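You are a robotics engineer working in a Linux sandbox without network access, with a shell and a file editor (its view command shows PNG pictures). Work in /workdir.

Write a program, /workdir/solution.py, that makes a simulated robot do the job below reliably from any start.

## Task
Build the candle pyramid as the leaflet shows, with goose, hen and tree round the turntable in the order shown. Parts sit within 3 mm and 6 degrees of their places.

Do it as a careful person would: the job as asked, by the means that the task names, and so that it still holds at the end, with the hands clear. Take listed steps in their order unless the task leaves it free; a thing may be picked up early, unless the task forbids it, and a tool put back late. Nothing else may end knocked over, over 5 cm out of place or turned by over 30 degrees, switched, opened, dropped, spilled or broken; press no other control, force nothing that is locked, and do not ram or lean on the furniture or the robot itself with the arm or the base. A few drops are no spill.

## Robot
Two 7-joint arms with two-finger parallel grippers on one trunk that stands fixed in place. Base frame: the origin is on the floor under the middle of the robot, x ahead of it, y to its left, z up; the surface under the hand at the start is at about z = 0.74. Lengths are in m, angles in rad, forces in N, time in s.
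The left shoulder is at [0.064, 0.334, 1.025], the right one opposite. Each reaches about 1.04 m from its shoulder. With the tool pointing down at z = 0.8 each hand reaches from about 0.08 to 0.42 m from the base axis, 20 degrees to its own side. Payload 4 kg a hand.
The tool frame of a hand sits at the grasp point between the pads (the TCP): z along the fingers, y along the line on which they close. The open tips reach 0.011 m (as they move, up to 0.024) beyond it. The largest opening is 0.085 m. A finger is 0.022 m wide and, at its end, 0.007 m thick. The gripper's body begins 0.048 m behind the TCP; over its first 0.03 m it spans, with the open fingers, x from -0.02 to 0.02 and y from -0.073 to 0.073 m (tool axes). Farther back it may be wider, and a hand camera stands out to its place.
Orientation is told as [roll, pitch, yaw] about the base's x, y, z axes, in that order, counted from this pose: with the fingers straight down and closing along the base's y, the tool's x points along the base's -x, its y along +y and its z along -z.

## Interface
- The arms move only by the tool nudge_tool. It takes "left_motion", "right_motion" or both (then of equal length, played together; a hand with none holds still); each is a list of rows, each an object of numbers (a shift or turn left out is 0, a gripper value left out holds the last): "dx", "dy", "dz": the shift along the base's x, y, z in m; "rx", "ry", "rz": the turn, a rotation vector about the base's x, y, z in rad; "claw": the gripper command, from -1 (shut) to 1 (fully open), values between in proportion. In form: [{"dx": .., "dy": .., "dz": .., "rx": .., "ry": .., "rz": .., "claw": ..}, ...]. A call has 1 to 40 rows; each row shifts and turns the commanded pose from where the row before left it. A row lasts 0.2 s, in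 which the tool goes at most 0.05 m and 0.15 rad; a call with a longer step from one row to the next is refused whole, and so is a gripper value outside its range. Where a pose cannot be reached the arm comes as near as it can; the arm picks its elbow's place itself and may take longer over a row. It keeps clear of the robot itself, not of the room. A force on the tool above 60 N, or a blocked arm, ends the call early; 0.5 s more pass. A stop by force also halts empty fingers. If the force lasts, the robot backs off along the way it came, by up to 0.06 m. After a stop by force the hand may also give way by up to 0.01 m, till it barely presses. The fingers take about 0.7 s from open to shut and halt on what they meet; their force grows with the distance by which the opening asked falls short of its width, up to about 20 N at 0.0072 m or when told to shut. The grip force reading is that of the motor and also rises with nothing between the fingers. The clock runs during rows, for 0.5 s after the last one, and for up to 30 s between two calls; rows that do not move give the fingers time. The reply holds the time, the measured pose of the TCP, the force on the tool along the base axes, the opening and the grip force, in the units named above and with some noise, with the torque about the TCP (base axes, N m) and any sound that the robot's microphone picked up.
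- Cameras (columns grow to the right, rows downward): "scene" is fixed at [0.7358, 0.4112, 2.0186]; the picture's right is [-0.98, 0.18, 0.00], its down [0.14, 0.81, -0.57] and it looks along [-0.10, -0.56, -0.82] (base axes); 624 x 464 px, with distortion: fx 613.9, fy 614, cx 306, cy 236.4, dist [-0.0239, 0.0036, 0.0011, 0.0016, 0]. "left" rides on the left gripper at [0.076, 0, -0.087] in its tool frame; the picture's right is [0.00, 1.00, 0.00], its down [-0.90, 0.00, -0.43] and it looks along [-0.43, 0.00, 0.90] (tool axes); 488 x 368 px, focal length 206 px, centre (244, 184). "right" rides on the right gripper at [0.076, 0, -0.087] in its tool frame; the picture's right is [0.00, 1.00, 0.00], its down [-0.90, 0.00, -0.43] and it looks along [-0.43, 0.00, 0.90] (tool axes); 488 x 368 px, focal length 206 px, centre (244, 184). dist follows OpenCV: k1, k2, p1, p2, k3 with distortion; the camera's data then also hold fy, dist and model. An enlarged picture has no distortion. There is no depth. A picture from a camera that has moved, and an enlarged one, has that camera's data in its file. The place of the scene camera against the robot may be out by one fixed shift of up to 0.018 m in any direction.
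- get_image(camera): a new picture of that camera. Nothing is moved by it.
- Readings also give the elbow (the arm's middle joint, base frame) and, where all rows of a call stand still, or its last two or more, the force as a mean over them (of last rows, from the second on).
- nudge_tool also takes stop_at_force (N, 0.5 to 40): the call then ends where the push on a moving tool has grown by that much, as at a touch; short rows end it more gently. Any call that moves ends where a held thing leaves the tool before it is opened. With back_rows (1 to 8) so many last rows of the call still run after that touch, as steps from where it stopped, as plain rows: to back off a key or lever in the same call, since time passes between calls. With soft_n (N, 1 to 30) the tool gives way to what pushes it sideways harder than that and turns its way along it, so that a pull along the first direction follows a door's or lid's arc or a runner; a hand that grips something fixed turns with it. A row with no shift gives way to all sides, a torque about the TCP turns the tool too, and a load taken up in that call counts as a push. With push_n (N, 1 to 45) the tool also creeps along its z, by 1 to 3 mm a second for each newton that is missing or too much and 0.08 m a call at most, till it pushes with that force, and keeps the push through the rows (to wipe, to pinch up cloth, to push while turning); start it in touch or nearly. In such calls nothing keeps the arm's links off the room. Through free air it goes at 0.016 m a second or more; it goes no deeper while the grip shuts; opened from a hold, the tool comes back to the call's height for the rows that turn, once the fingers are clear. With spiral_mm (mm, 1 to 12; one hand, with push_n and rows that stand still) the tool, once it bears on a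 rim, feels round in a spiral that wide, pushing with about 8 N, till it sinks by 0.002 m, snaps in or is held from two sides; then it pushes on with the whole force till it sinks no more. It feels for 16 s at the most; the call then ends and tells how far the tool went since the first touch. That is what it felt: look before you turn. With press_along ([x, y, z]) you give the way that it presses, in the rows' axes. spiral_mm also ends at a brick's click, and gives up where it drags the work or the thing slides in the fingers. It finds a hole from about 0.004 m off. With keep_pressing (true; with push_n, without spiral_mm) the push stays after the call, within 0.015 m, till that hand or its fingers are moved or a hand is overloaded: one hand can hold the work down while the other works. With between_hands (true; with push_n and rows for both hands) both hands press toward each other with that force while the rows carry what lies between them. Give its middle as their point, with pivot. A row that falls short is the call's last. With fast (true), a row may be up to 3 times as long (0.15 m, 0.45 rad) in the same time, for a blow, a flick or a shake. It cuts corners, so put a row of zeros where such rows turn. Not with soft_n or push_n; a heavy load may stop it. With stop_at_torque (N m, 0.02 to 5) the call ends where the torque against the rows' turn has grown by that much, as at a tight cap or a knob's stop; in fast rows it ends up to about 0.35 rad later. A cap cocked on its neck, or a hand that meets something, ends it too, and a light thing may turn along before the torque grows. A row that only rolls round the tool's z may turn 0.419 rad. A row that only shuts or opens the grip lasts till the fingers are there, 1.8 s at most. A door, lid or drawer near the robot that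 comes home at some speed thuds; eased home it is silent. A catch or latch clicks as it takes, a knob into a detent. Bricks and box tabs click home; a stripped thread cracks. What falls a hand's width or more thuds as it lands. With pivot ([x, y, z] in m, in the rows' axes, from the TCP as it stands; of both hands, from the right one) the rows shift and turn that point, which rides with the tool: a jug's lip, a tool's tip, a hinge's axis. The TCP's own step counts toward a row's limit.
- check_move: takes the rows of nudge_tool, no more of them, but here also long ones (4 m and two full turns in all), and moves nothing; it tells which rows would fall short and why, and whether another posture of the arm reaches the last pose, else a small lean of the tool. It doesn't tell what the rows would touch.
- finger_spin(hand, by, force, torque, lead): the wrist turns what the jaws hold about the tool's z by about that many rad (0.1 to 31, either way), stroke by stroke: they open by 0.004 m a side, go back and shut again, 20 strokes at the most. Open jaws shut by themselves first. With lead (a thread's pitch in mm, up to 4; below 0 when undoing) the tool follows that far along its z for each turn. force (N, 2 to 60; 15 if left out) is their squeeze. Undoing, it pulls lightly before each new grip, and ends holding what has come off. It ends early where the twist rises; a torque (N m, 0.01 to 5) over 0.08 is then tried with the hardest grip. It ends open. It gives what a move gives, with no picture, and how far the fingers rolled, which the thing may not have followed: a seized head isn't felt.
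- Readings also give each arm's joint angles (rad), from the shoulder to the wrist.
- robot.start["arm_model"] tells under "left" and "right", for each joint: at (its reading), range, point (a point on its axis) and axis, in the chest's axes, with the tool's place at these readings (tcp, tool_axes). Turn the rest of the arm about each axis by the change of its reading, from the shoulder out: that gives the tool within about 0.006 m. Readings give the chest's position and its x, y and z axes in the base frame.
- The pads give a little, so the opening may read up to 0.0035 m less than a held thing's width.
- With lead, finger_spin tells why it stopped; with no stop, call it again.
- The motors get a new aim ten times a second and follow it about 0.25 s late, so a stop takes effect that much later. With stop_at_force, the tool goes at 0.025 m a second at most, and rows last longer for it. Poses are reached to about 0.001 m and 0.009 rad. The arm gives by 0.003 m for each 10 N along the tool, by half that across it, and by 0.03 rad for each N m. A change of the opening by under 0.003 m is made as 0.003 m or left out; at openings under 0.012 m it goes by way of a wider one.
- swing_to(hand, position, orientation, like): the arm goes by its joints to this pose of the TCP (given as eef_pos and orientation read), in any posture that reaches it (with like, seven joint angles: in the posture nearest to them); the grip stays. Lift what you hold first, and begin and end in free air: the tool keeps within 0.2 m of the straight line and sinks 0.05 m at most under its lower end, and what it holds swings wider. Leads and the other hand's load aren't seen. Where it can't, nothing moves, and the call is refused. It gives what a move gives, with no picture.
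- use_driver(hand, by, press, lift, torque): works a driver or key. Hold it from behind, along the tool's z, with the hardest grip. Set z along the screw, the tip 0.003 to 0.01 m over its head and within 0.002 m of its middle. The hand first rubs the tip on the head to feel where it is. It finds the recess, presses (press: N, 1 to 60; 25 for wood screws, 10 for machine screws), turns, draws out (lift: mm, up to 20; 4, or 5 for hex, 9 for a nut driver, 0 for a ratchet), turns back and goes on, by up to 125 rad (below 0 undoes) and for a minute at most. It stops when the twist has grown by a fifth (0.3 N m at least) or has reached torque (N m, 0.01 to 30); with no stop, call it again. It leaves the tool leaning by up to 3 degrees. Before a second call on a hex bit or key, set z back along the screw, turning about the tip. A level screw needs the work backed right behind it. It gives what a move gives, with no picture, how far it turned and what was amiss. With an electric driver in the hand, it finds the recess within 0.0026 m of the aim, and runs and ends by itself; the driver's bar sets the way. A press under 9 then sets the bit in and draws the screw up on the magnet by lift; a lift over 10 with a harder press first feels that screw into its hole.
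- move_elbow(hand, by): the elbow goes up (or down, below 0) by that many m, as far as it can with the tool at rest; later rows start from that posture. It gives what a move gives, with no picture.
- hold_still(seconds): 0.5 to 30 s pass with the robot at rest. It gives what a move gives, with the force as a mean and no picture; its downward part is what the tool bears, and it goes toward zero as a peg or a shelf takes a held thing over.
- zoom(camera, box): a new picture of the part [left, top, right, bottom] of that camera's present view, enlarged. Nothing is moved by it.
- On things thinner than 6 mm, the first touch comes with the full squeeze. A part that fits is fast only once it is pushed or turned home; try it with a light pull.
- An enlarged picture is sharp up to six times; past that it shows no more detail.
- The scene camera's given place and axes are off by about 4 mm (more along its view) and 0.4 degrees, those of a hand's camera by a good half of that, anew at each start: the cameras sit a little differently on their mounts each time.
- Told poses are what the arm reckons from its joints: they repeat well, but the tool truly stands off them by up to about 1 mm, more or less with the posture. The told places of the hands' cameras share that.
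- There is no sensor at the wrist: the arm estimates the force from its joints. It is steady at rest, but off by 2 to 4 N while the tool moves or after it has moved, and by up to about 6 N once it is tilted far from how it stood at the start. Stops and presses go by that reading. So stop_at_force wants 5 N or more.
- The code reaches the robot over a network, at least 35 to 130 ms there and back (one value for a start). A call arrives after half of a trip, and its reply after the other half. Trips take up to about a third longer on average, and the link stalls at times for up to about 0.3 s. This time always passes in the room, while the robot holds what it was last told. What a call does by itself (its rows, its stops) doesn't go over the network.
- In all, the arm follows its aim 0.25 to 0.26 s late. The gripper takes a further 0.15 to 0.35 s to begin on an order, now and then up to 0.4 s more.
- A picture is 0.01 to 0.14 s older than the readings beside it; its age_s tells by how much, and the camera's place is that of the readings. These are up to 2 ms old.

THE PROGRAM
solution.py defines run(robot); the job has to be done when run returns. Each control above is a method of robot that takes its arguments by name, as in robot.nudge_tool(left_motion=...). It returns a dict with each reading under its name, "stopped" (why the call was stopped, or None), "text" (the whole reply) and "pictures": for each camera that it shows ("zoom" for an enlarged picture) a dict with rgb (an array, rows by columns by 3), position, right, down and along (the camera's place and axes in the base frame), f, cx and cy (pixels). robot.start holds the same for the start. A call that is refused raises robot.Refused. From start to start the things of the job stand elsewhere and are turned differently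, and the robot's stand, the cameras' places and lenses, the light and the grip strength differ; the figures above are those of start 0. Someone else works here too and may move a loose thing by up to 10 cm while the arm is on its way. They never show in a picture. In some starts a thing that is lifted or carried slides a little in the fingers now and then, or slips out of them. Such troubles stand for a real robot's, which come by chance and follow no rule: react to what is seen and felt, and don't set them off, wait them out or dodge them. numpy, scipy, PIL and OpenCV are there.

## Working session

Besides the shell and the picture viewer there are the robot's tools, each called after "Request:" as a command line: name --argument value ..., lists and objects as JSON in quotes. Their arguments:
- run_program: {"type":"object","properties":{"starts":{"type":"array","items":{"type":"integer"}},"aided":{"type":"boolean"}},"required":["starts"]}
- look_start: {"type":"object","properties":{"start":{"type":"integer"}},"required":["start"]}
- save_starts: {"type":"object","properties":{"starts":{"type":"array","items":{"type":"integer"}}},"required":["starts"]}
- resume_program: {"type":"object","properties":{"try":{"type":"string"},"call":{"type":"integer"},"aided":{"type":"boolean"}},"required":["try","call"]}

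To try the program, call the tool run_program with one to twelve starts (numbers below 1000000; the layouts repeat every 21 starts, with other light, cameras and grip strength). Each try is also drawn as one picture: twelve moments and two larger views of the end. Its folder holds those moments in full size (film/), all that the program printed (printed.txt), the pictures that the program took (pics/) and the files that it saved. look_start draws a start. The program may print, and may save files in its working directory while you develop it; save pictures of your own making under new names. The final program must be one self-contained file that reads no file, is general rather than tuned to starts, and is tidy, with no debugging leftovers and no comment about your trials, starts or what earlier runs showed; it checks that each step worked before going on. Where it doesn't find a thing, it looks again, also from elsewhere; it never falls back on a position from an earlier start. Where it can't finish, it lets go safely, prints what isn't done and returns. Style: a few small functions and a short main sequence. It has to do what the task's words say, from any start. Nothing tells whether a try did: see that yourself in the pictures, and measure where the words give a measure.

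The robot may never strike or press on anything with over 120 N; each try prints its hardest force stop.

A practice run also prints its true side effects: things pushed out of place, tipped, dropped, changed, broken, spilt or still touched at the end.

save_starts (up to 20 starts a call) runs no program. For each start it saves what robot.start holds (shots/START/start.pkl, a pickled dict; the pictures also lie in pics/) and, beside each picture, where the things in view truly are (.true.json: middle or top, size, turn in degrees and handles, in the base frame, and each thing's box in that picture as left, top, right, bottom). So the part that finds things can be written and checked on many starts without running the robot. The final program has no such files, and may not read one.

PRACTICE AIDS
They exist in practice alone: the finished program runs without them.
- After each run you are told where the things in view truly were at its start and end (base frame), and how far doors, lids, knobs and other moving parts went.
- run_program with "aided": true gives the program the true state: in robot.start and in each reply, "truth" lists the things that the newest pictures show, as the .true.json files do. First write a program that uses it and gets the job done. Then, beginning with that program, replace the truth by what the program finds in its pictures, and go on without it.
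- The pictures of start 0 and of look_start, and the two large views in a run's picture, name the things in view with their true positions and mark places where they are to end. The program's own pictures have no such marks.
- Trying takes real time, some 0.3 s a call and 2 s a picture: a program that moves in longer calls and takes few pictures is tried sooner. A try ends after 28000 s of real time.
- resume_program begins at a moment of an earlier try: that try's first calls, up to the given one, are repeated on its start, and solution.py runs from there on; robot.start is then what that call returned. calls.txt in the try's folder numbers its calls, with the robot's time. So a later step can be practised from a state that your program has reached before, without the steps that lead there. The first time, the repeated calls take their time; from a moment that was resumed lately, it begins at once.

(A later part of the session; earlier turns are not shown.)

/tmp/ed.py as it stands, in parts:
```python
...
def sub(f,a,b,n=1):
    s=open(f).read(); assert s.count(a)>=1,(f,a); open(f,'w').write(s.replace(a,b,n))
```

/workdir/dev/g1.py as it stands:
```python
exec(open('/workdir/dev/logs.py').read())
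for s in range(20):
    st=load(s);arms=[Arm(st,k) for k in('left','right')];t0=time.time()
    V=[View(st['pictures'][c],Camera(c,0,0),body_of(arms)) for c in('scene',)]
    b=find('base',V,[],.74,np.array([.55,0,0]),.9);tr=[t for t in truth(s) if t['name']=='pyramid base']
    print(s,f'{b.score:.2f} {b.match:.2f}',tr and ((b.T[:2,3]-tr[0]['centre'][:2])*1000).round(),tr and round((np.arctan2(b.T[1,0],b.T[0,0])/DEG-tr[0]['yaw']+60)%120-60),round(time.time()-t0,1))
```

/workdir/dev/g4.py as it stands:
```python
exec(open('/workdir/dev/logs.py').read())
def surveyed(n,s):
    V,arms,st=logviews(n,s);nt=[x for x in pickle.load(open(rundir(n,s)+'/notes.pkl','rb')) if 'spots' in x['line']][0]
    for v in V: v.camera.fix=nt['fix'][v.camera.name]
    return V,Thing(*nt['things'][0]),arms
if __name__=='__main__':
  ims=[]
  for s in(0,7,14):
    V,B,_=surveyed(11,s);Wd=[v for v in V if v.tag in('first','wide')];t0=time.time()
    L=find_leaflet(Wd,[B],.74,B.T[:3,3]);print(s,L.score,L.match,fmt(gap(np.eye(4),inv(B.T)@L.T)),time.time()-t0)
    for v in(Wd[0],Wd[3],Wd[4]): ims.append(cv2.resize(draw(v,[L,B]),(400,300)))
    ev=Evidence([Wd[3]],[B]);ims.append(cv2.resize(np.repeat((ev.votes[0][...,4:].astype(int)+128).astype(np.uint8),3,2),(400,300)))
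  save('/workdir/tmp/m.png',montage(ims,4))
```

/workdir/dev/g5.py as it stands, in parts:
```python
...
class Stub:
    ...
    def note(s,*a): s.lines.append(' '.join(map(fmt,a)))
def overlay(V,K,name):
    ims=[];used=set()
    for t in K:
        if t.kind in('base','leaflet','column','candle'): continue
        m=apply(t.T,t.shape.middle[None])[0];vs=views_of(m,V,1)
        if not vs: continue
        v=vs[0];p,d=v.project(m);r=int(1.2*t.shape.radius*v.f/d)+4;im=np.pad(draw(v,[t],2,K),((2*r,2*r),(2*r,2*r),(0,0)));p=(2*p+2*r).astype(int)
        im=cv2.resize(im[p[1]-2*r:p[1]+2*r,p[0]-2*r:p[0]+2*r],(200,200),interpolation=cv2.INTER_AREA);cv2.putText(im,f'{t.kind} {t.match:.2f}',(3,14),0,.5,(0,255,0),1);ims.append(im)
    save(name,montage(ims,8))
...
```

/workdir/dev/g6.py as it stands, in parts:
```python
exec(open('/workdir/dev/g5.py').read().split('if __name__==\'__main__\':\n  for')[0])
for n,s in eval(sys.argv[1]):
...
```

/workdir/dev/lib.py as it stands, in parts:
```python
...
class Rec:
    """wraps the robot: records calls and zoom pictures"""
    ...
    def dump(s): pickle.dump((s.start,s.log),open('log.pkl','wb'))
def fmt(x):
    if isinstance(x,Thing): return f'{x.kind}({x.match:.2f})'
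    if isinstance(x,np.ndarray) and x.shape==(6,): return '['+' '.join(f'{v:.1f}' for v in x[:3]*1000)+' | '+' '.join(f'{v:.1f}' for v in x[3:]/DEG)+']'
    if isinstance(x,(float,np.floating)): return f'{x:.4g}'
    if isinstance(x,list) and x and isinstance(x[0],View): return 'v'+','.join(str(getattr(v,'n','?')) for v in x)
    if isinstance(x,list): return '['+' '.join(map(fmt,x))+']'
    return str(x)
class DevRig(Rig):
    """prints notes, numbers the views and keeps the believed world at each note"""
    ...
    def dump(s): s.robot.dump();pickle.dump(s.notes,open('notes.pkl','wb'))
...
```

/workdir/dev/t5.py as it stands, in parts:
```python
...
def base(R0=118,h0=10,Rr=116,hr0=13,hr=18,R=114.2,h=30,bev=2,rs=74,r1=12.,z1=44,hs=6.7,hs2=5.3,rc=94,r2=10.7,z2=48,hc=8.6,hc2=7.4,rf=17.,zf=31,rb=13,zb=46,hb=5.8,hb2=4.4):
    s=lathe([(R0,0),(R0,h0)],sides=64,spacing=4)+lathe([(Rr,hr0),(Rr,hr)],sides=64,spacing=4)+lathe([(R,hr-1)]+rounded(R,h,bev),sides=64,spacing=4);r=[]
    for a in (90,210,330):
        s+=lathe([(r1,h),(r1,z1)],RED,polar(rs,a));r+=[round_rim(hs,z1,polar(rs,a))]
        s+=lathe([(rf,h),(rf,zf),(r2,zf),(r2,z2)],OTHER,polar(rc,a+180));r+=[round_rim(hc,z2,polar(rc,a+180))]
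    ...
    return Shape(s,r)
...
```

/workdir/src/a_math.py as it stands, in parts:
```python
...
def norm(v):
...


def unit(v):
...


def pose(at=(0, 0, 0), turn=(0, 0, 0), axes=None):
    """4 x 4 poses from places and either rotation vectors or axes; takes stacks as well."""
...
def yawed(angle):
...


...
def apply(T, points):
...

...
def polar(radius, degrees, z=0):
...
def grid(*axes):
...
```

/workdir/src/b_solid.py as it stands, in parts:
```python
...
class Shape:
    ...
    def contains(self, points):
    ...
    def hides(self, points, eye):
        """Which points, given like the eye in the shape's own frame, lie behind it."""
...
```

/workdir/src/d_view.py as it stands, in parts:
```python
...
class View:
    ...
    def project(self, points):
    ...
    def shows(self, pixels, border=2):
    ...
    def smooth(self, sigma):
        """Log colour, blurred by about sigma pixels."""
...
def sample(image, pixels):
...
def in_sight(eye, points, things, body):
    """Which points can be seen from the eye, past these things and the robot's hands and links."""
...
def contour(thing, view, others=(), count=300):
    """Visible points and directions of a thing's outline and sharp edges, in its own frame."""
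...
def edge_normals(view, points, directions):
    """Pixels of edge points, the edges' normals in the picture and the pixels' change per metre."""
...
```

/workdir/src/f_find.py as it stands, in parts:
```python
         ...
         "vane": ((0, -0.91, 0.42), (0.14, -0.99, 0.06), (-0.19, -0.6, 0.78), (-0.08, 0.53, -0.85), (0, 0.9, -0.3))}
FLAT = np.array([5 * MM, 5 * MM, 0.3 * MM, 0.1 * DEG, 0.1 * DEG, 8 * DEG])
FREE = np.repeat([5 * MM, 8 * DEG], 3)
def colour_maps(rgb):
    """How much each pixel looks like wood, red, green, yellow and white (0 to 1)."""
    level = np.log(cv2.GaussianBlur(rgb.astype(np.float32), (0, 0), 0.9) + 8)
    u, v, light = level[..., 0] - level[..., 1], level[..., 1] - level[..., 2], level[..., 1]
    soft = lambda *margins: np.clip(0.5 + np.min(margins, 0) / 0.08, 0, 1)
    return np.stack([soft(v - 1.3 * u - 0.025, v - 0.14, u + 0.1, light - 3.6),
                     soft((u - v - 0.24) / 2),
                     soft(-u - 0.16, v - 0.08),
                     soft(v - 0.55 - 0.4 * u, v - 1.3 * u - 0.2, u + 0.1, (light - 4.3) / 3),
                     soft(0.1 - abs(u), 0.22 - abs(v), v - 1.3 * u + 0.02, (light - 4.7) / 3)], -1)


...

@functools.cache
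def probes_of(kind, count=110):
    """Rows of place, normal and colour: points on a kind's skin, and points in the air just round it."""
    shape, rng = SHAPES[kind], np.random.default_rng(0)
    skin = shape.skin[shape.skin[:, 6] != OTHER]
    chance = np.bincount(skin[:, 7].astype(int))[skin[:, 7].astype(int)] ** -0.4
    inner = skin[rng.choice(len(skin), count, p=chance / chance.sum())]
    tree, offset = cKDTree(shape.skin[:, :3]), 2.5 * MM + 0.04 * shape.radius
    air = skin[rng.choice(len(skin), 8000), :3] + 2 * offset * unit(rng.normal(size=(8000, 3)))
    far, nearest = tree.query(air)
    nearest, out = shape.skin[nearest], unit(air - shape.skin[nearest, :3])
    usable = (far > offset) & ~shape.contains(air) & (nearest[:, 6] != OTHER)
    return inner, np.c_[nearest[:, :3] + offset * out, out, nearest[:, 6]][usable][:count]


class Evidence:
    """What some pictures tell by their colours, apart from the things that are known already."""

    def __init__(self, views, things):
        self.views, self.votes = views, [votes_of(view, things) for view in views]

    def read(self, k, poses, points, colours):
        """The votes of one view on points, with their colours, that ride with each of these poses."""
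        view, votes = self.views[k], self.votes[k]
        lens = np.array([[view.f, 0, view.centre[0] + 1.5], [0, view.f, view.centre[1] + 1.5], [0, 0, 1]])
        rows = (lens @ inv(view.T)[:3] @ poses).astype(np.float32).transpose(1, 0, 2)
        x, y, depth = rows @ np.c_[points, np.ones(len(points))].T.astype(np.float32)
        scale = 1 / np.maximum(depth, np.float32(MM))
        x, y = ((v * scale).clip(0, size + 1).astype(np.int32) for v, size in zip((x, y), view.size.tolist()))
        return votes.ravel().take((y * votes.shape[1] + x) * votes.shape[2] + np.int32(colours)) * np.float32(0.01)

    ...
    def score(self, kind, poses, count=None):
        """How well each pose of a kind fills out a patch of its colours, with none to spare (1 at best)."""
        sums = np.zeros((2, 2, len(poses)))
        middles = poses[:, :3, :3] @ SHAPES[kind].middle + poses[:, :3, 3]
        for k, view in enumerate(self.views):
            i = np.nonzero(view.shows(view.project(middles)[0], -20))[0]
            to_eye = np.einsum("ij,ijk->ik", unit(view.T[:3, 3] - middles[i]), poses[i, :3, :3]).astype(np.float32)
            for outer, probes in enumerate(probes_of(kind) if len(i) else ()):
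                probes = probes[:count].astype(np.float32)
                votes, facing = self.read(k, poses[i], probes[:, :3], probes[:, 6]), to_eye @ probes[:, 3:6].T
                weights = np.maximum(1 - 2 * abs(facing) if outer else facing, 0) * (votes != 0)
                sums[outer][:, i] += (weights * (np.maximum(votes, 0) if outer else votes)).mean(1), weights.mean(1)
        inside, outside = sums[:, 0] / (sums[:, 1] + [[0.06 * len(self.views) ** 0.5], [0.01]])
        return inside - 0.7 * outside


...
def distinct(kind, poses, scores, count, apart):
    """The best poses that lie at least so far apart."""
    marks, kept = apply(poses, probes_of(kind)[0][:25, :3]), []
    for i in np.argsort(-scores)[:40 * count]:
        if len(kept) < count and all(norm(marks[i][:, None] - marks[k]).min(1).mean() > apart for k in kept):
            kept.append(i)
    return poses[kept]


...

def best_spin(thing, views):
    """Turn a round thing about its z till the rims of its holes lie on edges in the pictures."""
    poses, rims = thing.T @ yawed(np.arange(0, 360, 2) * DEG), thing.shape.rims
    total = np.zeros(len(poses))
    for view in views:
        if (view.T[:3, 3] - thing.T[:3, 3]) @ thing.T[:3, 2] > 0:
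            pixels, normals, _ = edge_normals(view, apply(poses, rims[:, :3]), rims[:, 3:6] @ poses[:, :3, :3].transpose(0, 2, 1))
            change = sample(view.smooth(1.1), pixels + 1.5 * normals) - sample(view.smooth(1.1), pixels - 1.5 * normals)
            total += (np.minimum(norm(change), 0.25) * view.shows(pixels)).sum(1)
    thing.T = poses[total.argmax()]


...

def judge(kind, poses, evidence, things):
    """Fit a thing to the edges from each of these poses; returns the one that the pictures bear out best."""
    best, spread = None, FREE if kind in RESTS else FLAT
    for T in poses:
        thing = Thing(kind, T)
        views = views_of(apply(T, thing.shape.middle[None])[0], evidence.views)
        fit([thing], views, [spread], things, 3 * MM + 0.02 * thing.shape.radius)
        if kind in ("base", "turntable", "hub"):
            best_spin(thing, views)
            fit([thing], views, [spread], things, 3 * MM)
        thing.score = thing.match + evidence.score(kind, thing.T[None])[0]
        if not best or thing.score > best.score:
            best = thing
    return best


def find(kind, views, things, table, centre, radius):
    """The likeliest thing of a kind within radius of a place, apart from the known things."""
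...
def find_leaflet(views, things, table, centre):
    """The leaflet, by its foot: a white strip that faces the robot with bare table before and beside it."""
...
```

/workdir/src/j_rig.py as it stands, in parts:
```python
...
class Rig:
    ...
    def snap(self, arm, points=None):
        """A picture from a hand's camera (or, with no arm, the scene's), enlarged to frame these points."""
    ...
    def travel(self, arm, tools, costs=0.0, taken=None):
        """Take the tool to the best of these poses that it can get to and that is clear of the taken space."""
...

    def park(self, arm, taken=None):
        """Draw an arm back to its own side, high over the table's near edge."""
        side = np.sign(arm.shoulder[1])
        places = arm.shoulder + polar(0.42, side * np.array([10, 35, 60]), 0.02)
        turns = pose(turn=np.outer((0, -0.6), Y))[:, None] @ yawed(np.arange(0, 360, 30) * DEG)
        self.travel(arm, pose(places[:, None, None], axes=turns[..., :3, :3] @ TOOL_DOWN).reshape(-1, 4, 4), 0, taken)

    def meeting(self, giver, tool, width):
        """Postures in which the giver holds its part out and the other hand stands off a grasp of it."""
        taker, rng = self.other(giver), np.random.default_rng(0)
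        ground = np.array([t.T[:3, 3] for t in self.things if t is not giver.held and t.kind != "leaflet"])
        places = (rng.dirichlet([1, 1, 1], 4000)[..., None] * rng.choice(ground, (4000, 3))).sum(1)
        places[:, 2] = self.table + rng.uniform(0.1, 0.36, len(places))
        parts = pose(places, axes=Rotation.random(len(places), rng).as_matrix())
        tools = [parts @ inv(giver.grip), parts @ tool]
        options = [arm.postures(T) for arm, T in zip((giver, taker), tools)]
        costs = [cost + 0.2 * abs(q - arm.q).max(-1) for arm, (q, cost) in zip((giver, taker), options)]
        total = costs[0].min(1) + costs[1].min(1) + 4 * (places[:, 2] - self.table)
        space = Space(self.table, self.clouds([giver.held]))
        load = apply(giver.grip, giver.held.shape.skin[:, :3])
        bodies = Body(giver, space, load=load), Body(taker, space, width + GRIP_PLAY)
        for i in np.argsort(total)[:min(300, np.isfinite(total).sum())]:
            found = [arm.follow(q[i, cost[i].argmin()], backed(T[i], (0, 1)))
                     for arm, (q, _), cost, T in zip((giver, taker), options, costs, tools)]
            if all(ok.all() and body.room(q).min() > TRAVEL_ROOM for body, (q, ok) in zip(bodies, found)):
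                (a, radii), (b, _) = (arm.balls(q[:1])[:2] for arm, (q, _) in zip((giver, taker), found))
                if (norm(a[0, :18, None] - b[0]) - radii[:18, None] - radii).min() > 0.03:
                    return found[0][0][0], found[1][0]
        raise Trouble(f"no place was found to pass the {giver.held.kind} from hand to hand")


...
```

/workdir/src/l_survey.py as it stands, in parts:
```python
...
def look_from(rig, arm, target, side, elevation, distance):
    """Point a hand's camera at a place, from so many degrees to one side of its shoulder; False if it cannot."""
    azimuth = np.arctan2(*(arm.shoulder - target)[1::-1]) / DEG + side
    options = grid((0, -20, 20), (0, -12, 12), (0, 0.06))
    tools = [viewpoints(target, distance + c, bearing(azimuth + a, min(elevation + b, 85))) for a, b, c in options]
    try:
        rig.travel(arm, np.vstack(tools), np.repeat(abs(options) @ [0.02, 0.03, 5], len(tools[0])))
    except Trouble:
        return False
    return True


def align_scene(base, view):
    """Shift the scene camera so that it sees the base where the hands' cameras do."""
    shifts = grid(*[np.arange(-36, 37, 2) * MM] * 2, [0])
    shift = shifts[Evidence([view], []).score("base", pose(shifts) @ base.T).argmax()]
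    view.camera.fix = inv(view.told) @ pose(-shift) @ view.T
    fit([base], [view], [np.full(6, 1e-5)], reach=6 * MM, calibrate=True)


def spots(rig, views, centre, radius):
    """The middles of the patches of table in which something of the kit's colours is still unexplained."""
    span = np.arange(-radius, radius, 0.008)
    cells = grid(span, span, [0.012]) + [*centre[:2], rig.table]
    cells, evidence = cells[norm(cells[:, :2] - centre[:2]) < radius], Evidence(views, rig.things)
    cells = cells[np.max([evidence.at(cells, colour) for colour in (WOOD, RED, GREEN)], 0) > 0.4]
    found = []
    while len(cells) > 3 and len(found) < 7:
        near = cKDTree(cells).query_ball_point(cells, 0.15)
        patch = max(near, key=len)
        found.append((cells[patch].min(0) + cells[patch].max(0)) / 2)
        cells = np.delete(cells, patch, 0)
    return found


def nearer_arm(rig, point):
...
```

View /workdir/tmp/m.png

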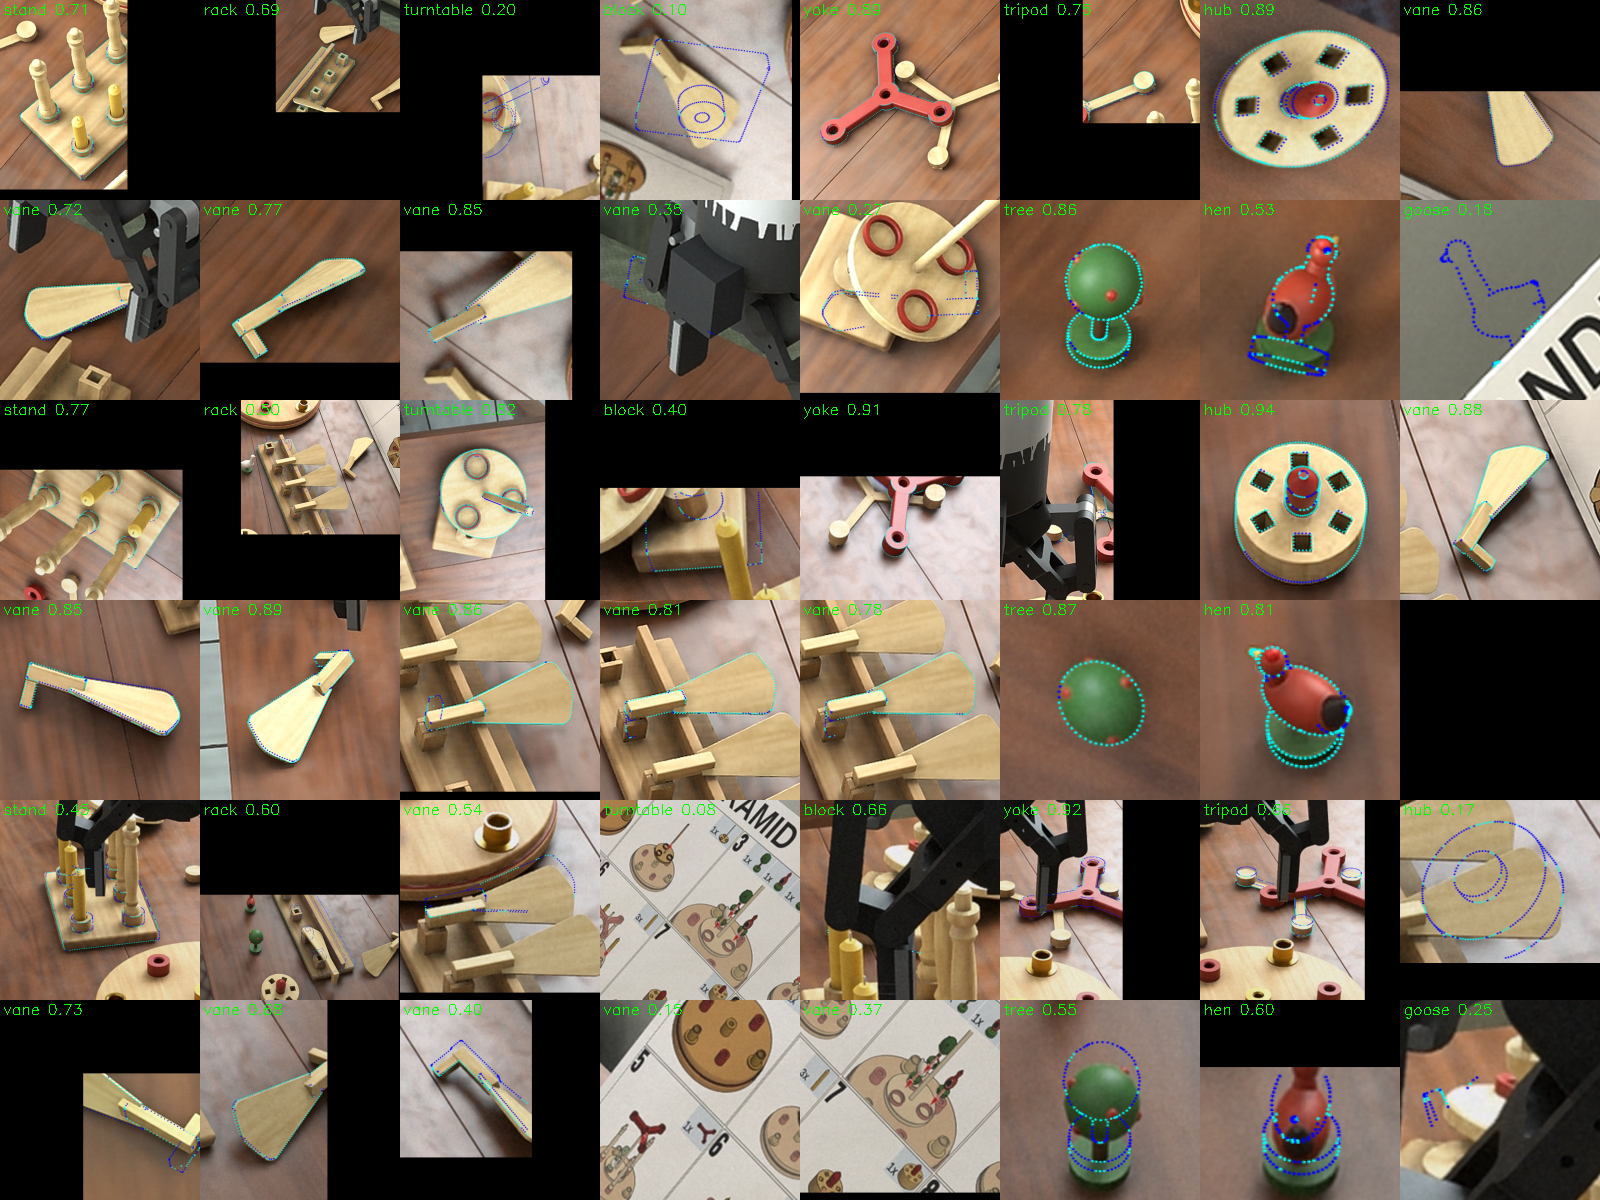

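```bash
cd /workdir; python3 - <<'EOF'
exec(open('/workdir/dev/ed.py').read())
f='/workdir/src/f_find.py'
s=open(f).read()
a=s.index("@functools.cache\ndef probes_of");b=s.index("class Evidence")
s=s[:a]+'''@functools.cache
def probes_of(kind, count=120):
    """Points on a kind's skin and in the air round it: places, colours and their weights as seen from each of WAYS."""
    shape, rng = SHAPES[kind], np.random.default_rng(0)
    skin = shape.skin[(shape.skin[:, 6] != OTHER) & (shape.skin[:, 5] > -0.9) | (kind == "vane")]
    chance = np.bincount(skin[:, 7].astype(int))[skin[:, 7].astype(int)] ** -0.3
    inner = skin[rng.choice(len(skin), count, p=chance / chance.sum())]
    offset = 2.5 * MM + 0.04 * shape.radius
    air = skin[rng.choice(len(skin), 8000), :3] + 2 * offset * unit(rng.normal(size=(8000, 3)))
    far, nearest = cKDTree(shape.skin[:, :3]).query(air)
    outer, out = shape.skin[nearest], unit(air - shape.skin[nearest, :3])
    outer[:, :3] += offset * out
    outer = outer[(far > offset) & ~shape.contains(air) & (outer[:, 6] != OTHER) & (out[:, 2] > -0.9)][:count]
    seen = [np.maximum(inner[:, 3:6] @ way, 0) * ~shape.hides(inner[:, :3] + 0.3 * MM * inner[:, 3:6], way) for way in WAYS]
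    beside = [~shape.hides(outer[:, :3] + unit(outer[:, :3] - way), way) for way in WAYS]
    return [(p[:, :3], p[:, 6].astype(np.int32), np.float32(w)) for p, w in ((inner, seen), (outer, beside))]


'''+s[b:]
a=s.index("            to_eye = np.einsum");b=s.index("        inside, outside = sums")
s=s[:a]+'''            ways = (np.einsum("ij,ijk->ik", view.T[:3, 3] - middles[i], poses[i, :3, :3]) @ WAYS.T).argmax(1)
            for outer, (points, colours, weights) in enumerate(probes_of(kind) if len(i) else ()):
                votes = self.read(k, poses[i], points[:count], colours[:count])
                weights = weights[ways, :count] * (votes != 0)
                sums[outer][:, i] += (weights * (np.maximum(votes, 0) if outer else votes)).mean(1), weights.mean(1)
'''+s[b:]
a=s.index("def best_spin");b=s.index("def judge")
s=s[:a]+'''def edge_votes(view, poses, edges, blur=1.1):
    """How much of a change of colour lies along these edges of a thing in each of its poses."""
    pixels, normals, _ = edge_normals(view, apply(poses, edges[:, :3]), edges[:, 3:6] @ poses[:, :3, :3].transpose(0, 2, 1))
    sides = [sample(view.smooth(blur), pixels + 1.3 * k * blur * normals) for k in (1, -1)]
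    return (np.minimum(norm(sides[0] - sides[1]), 0.25) * view.shows(pixels)).sum(1)


def best_spin(thing, views):
    """Turn a round thing about its z till the rims of its holes lie on edges in the pictures."""
    poses = thing.T @ yawed(np.arange(-60, 60, 2) * DEG)
    above = [view for view in views if (view.T[:3, 3] - thing.T[:3, 3]) @ thing.T[:3, 2] > 0]
    if above:
        thing.T = poses[sum(edge_votes(view, poses, thing.shape.rims) for view in above).argmax()]


def views_of(thing, views, count=5):
    """The views that show a thing best, no two of them from the same place."""
    points, chosen = apply(thing.T, probes_of(thing.kind)[0][0][:30]), {}
    for view in views:
        pixels, depth = view.project(points)
        shown = points[view.shows(pixels)]
        if len(shown) > 10:
            worth = in_sight(view.T[:3, 3], shown, [], view.body).sum() * min(view.f / depth.mean(), 1500) ** 0.5
            place = tuple(view.told[:3, 3].round(2))
            chosen[place] = max(chosen.get(place, (0, None)), (worth, view), key=lambda c: c[0])
    return [view for worth, view in sorted(chosen.values(), key=lambda c: -c[0])[:count] if worth]


'''+s[b:]
open(f,'w').write(s)
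sub(f,"views_of(apply(T, thing.shape.middle[None])[0], evidence.views)","views_of(thing, evidence.views)")
sub(f,"probes_of(kind)[0][:25, :3]","probes_of(kind)[0][0][:25]")
sub(f,"np.int32(colours))","colours)")
sub(f,"FLAT = np","WAYS = polar(np.sqrt(1 - np.linspace(-1, 1, 150) ** 2), 137.5 * np.arange(150), np.linspace(-1, 1, 150))\nFLAT = np")
sub(f,"soft(0.1 - abs(u), 0.22 - abs(v), v - 1.3 * u + 0.02, (light - 4.7) / 3)","soft(0.12 - abs(u), 0.27 - abs(v), v - 1.3 * u + 0.01, (light - 4.45) / 3)")
f='/workdir/src/l_survey.py'
sub(f,"""    shifts = grid(*[np.arange(-36, 37, 2) * MM] * 2, [0])
    shift = shifts[Evidence([view], []).score("base", pose(shifts) @ base.T).argmax()]
""","""    shifts = grid(*[np.arange(-42, 43, 1.5) * MM] * 2, [0])
    shift = shifts[edge_votes(view, pose(shifts) @ base.T, contour(base, view, count=150), 1.6).argmax()]
""")
sub(f,"reach=6 * MM, calibrate=True)\n\n\ndef spots","reach=3 * MM, calibrate=True)\n\n\ndef spots")
sub(f,"grid((0, -20, 20), (0, -12, 12), (0, 0.06))","grid((0, -20, 20, -40, 40), (0, -12, 12, -24), (0, 0.08, 0.18))")
sub(f,"len(found) < 7","len(found) < 8")
f='/workdir/src/j_rig.py'
s=open(f).read()
a=s.index("    def park(self");b=s.index("    def meeting")
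s=s[:a]+'''    def park(self, arm, taken=None):
        """Draw an arm back to its own side, high up and where it hides little from the scene's camera."""
        places = arm.shoulder + polar(0.36, np.sign(arm.shoulder[1]) * np.arange(-20, 81, 20), 0.03)
        turns = pose(turn=np.outer((0, -0.6), Y))[:, None] @ yawed(np.arange(0, 360, 30) * DEG)
        tools = pose(places[:, None, None], axes=turns[..., :3, :3] @ TOOL_DOWN).reshape(-1, 4, 4)
        eye, along = (np.array(self.lenses["scene"][key]) for key in ("position", "along"))
        ways = unit((self.things[0].T[:3, 3] - eye) if self.things else along)
        aside = np.arccos(unit(tools[:, :3, 3] - 0.15 * tools[:, :3, 2] - eye) @ ways)
        self.travel(arm, tools, 8 * np.maximum(0.55 - aside, 0), taken)

'''+s[b:]
open(f,'w').write(s)
sub('/workdir/dev/g5.py',"vs=views_of(m,V,1)","vs=views_of(t,V,1)")
EOF
cat > dev/s1.py <<'EOF'
exec(open('/workdir/dev/lib.py').read())
import traceback
def run(robot):
    rec=Rec(robot);rig=DevRig(rec)
    try:
        for arm in rig.arms: rig.park(arm)
        rec.tag='first';wide=[rig.snap(a) for a in(None,*rig.arms)]
        B=find('base',wide,[],rig.table,np.array([.55,0,0]),.9);rig.note('base',B,B.score,B.T[:3,3])
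        C=B.T[:3,3]+[0,0,.02];rec.tag='scene';sv=rig.snap(None,C+.2*BALL);V=[];rig.things=[B]
        for arm in rig.arms:
            for side in(-45,45):
                if look_from(rig,arm,C,side,58,.46):
                    rec.tag='base';V.append(rig.snap(arm,C+.17*BALL));rec.tag='wide';wide.append(rig.snap(arm))
                else: rig.note('no look',arm.side)
            rig.park(arm)
        B=find('base',V,[],rig.table,C,.06);rig.note('base',B,B.score,B.T[:3,3])
        fit([B],V,[FLAT],reach=6*MM,calibrate=True);align_scene(B,sv);rig.things=[B]
        rig.note('calib',B,V,*[gap(np.eye(4),c.fix) for c in [a.camera for a in rig.arms]+[rig.scene]])
        rec.tag='wide';wide.append(rig.snap(None))
        rig.things.append(find_leaflet(wide,[B],rig.table,C));rig.note('leaflet',rig.things[1])
        S=spots(rig,wide,C,.62);rig.note('spots',[str(s[:2].round(2)) for s in S]);rec.tag='tile'
        for s in S+[C]: rig.snap(None,s+.17*BALL)
        for arm in rig.arms:
            mine=sorted([s for s in S if nearer_arm(rig,s) is arm],key=lambda s:norm(s-C))
            for k,s in enumerate(mine):
                for side in((40,),(-40,))[k%2]+((-40,40)[k%2],)*(k==len(mine)-1):
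                    if not look_from(rig,arm,s,side,58,.46): rig.note('no look',arm.side);continue
                    for o in S+[C]:
                        if norm(o-s)<.33: rig.snap(arm,o+.17*BALL*[1,1,.5])
            if mine: rig.park(arm)
        rig.note('end')
    except Exception: traceback.print_exc(file=sys.stdout)
    finally: rig.dump()
EOF
cp dev/s1.py solution.py; export OPENBLAS_NUM_THREADS=1; python3 dev/g1.py | tr '\n' ';' & cat > /tmp/a.py <<'EOF'
exec(open('/workdir/dev/g4.py').read().split('if __name__')[0])
for s in(0,7,14):
    V,B,_=surveyed(11,s);v=[v for v in V if v.tag=='scene'][0];v.camera.fix=np.eye(4);align_scene(B,v);print(s,B.match,fmt(gap(np.eye(4),v.camera.fix)))
EOF
python3 /tmp/a.py; wait
```

```text
0 0.8019607843137255 [-4.6 -4.0 -4.2 | 0.3 0.1 -0.2]
7 0.8115079365079365 [2.8 4.0 2.4 | -0.1 -0.2 0.1]
14 0.7371541501976284 [3.9 -0.4 -8.4 | 0.2 0.0 -0.1]
0 1.36 0.75 [-0. 15.] 0 1.2;1 0.25 0.28 [  65. -287.] 16 0.7;2 1.31 0.68 [-8. -8.] 0 0.8;3 1.13 0.61 [ -7. -13.] 0 0.8;4 1.16 0.66 [-7.  3.] -1 0.8;5 1.21 0.69 [-3.  7.] 0 0.8;6 1.29 0.68 [-4.  1.] -1 0.8;7 0.70 0.41 [-11.  22.] -53 0.8;8 1.31 0.66 [-18.   0.] 0 0.8;9 1.30 0.70 [ 5. -7.] 0 0.8;10 1.24 0.67 [ 5. -3.] 0 0.8;11 1.27 0.66 [7. 3.] 0 0.8;12 1.34 0.72 [-22.   2.] 0 0.8;13 1.07 0.64 [-3. -9.] 1 0.7;14 0.66 0.44 [-5.  1.] 3 0.6;15 1.21 0.72 [-1. 18.] 0 0.6;16 0.88 0.62 [18. -9.] -1 0.7;17 1.02 0.69 [-14.  -3.] 0 0.7;18 1.22 0.71 [15. -0.] 0 0.9;19 1.22 0.68 [ 7. 22.] 1 1.0;
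```

```bash
cd /workdir; ls; ls src dev runs; wc -l src/*.py
```

```text
__pycache__
dev
kin_probe.py
pics
runs
shots
solution.py
src
start0
tmp
tools.py
dev:
__pycache__
c_shapes_tunable.py
col1.py
col2.py
col3.py
ed.py
explore1.py
explore2.py
f1.py
f2.py
g1.py
g2.py
g3.py
g4.py
g5.py
g6.py
k0.py
lib.py
logs.py
m0.py
m1.py
p1.py
pr.py
s1.py
show.py
t1.py
t10.py
t11.py
t12.py
t13.py
t2.py
t3.py
t4.py
t5.py
t6.py
t7.py
t8.py
t9.py
tune.py

runs:
002_start1
003_start9
004_start9
005_start9
006_start0
006_start1
006_start2
006_start3
006_start4
006_start5
007_start2
008_start2
009_start2
009_start23
009_start44
010_start2
010_start23
010_start44
011_start0
011_start14
011_start7

src:
a_math.py
b_solid.py
c_shapes.py
d_view.py
e_fit.py
f_find.py
g_arm.py
h_path.py
i_grasp.py
j_rig.py
k_task.py
l_survey.py
   78 src/a_math.py
  129 src/b_solid.py
  118 src/c_shapes.py
  108 src/d_view.py
   90 src/e_fit.py
  232 src/f_find.py
  156 src/g_arm.py
   84 src/h_path.py
  180 src/i_grasp.py
  179 src/j_rig.py
  281 src/k_task.py
   82 src/l_survey.py
 1717 total
```

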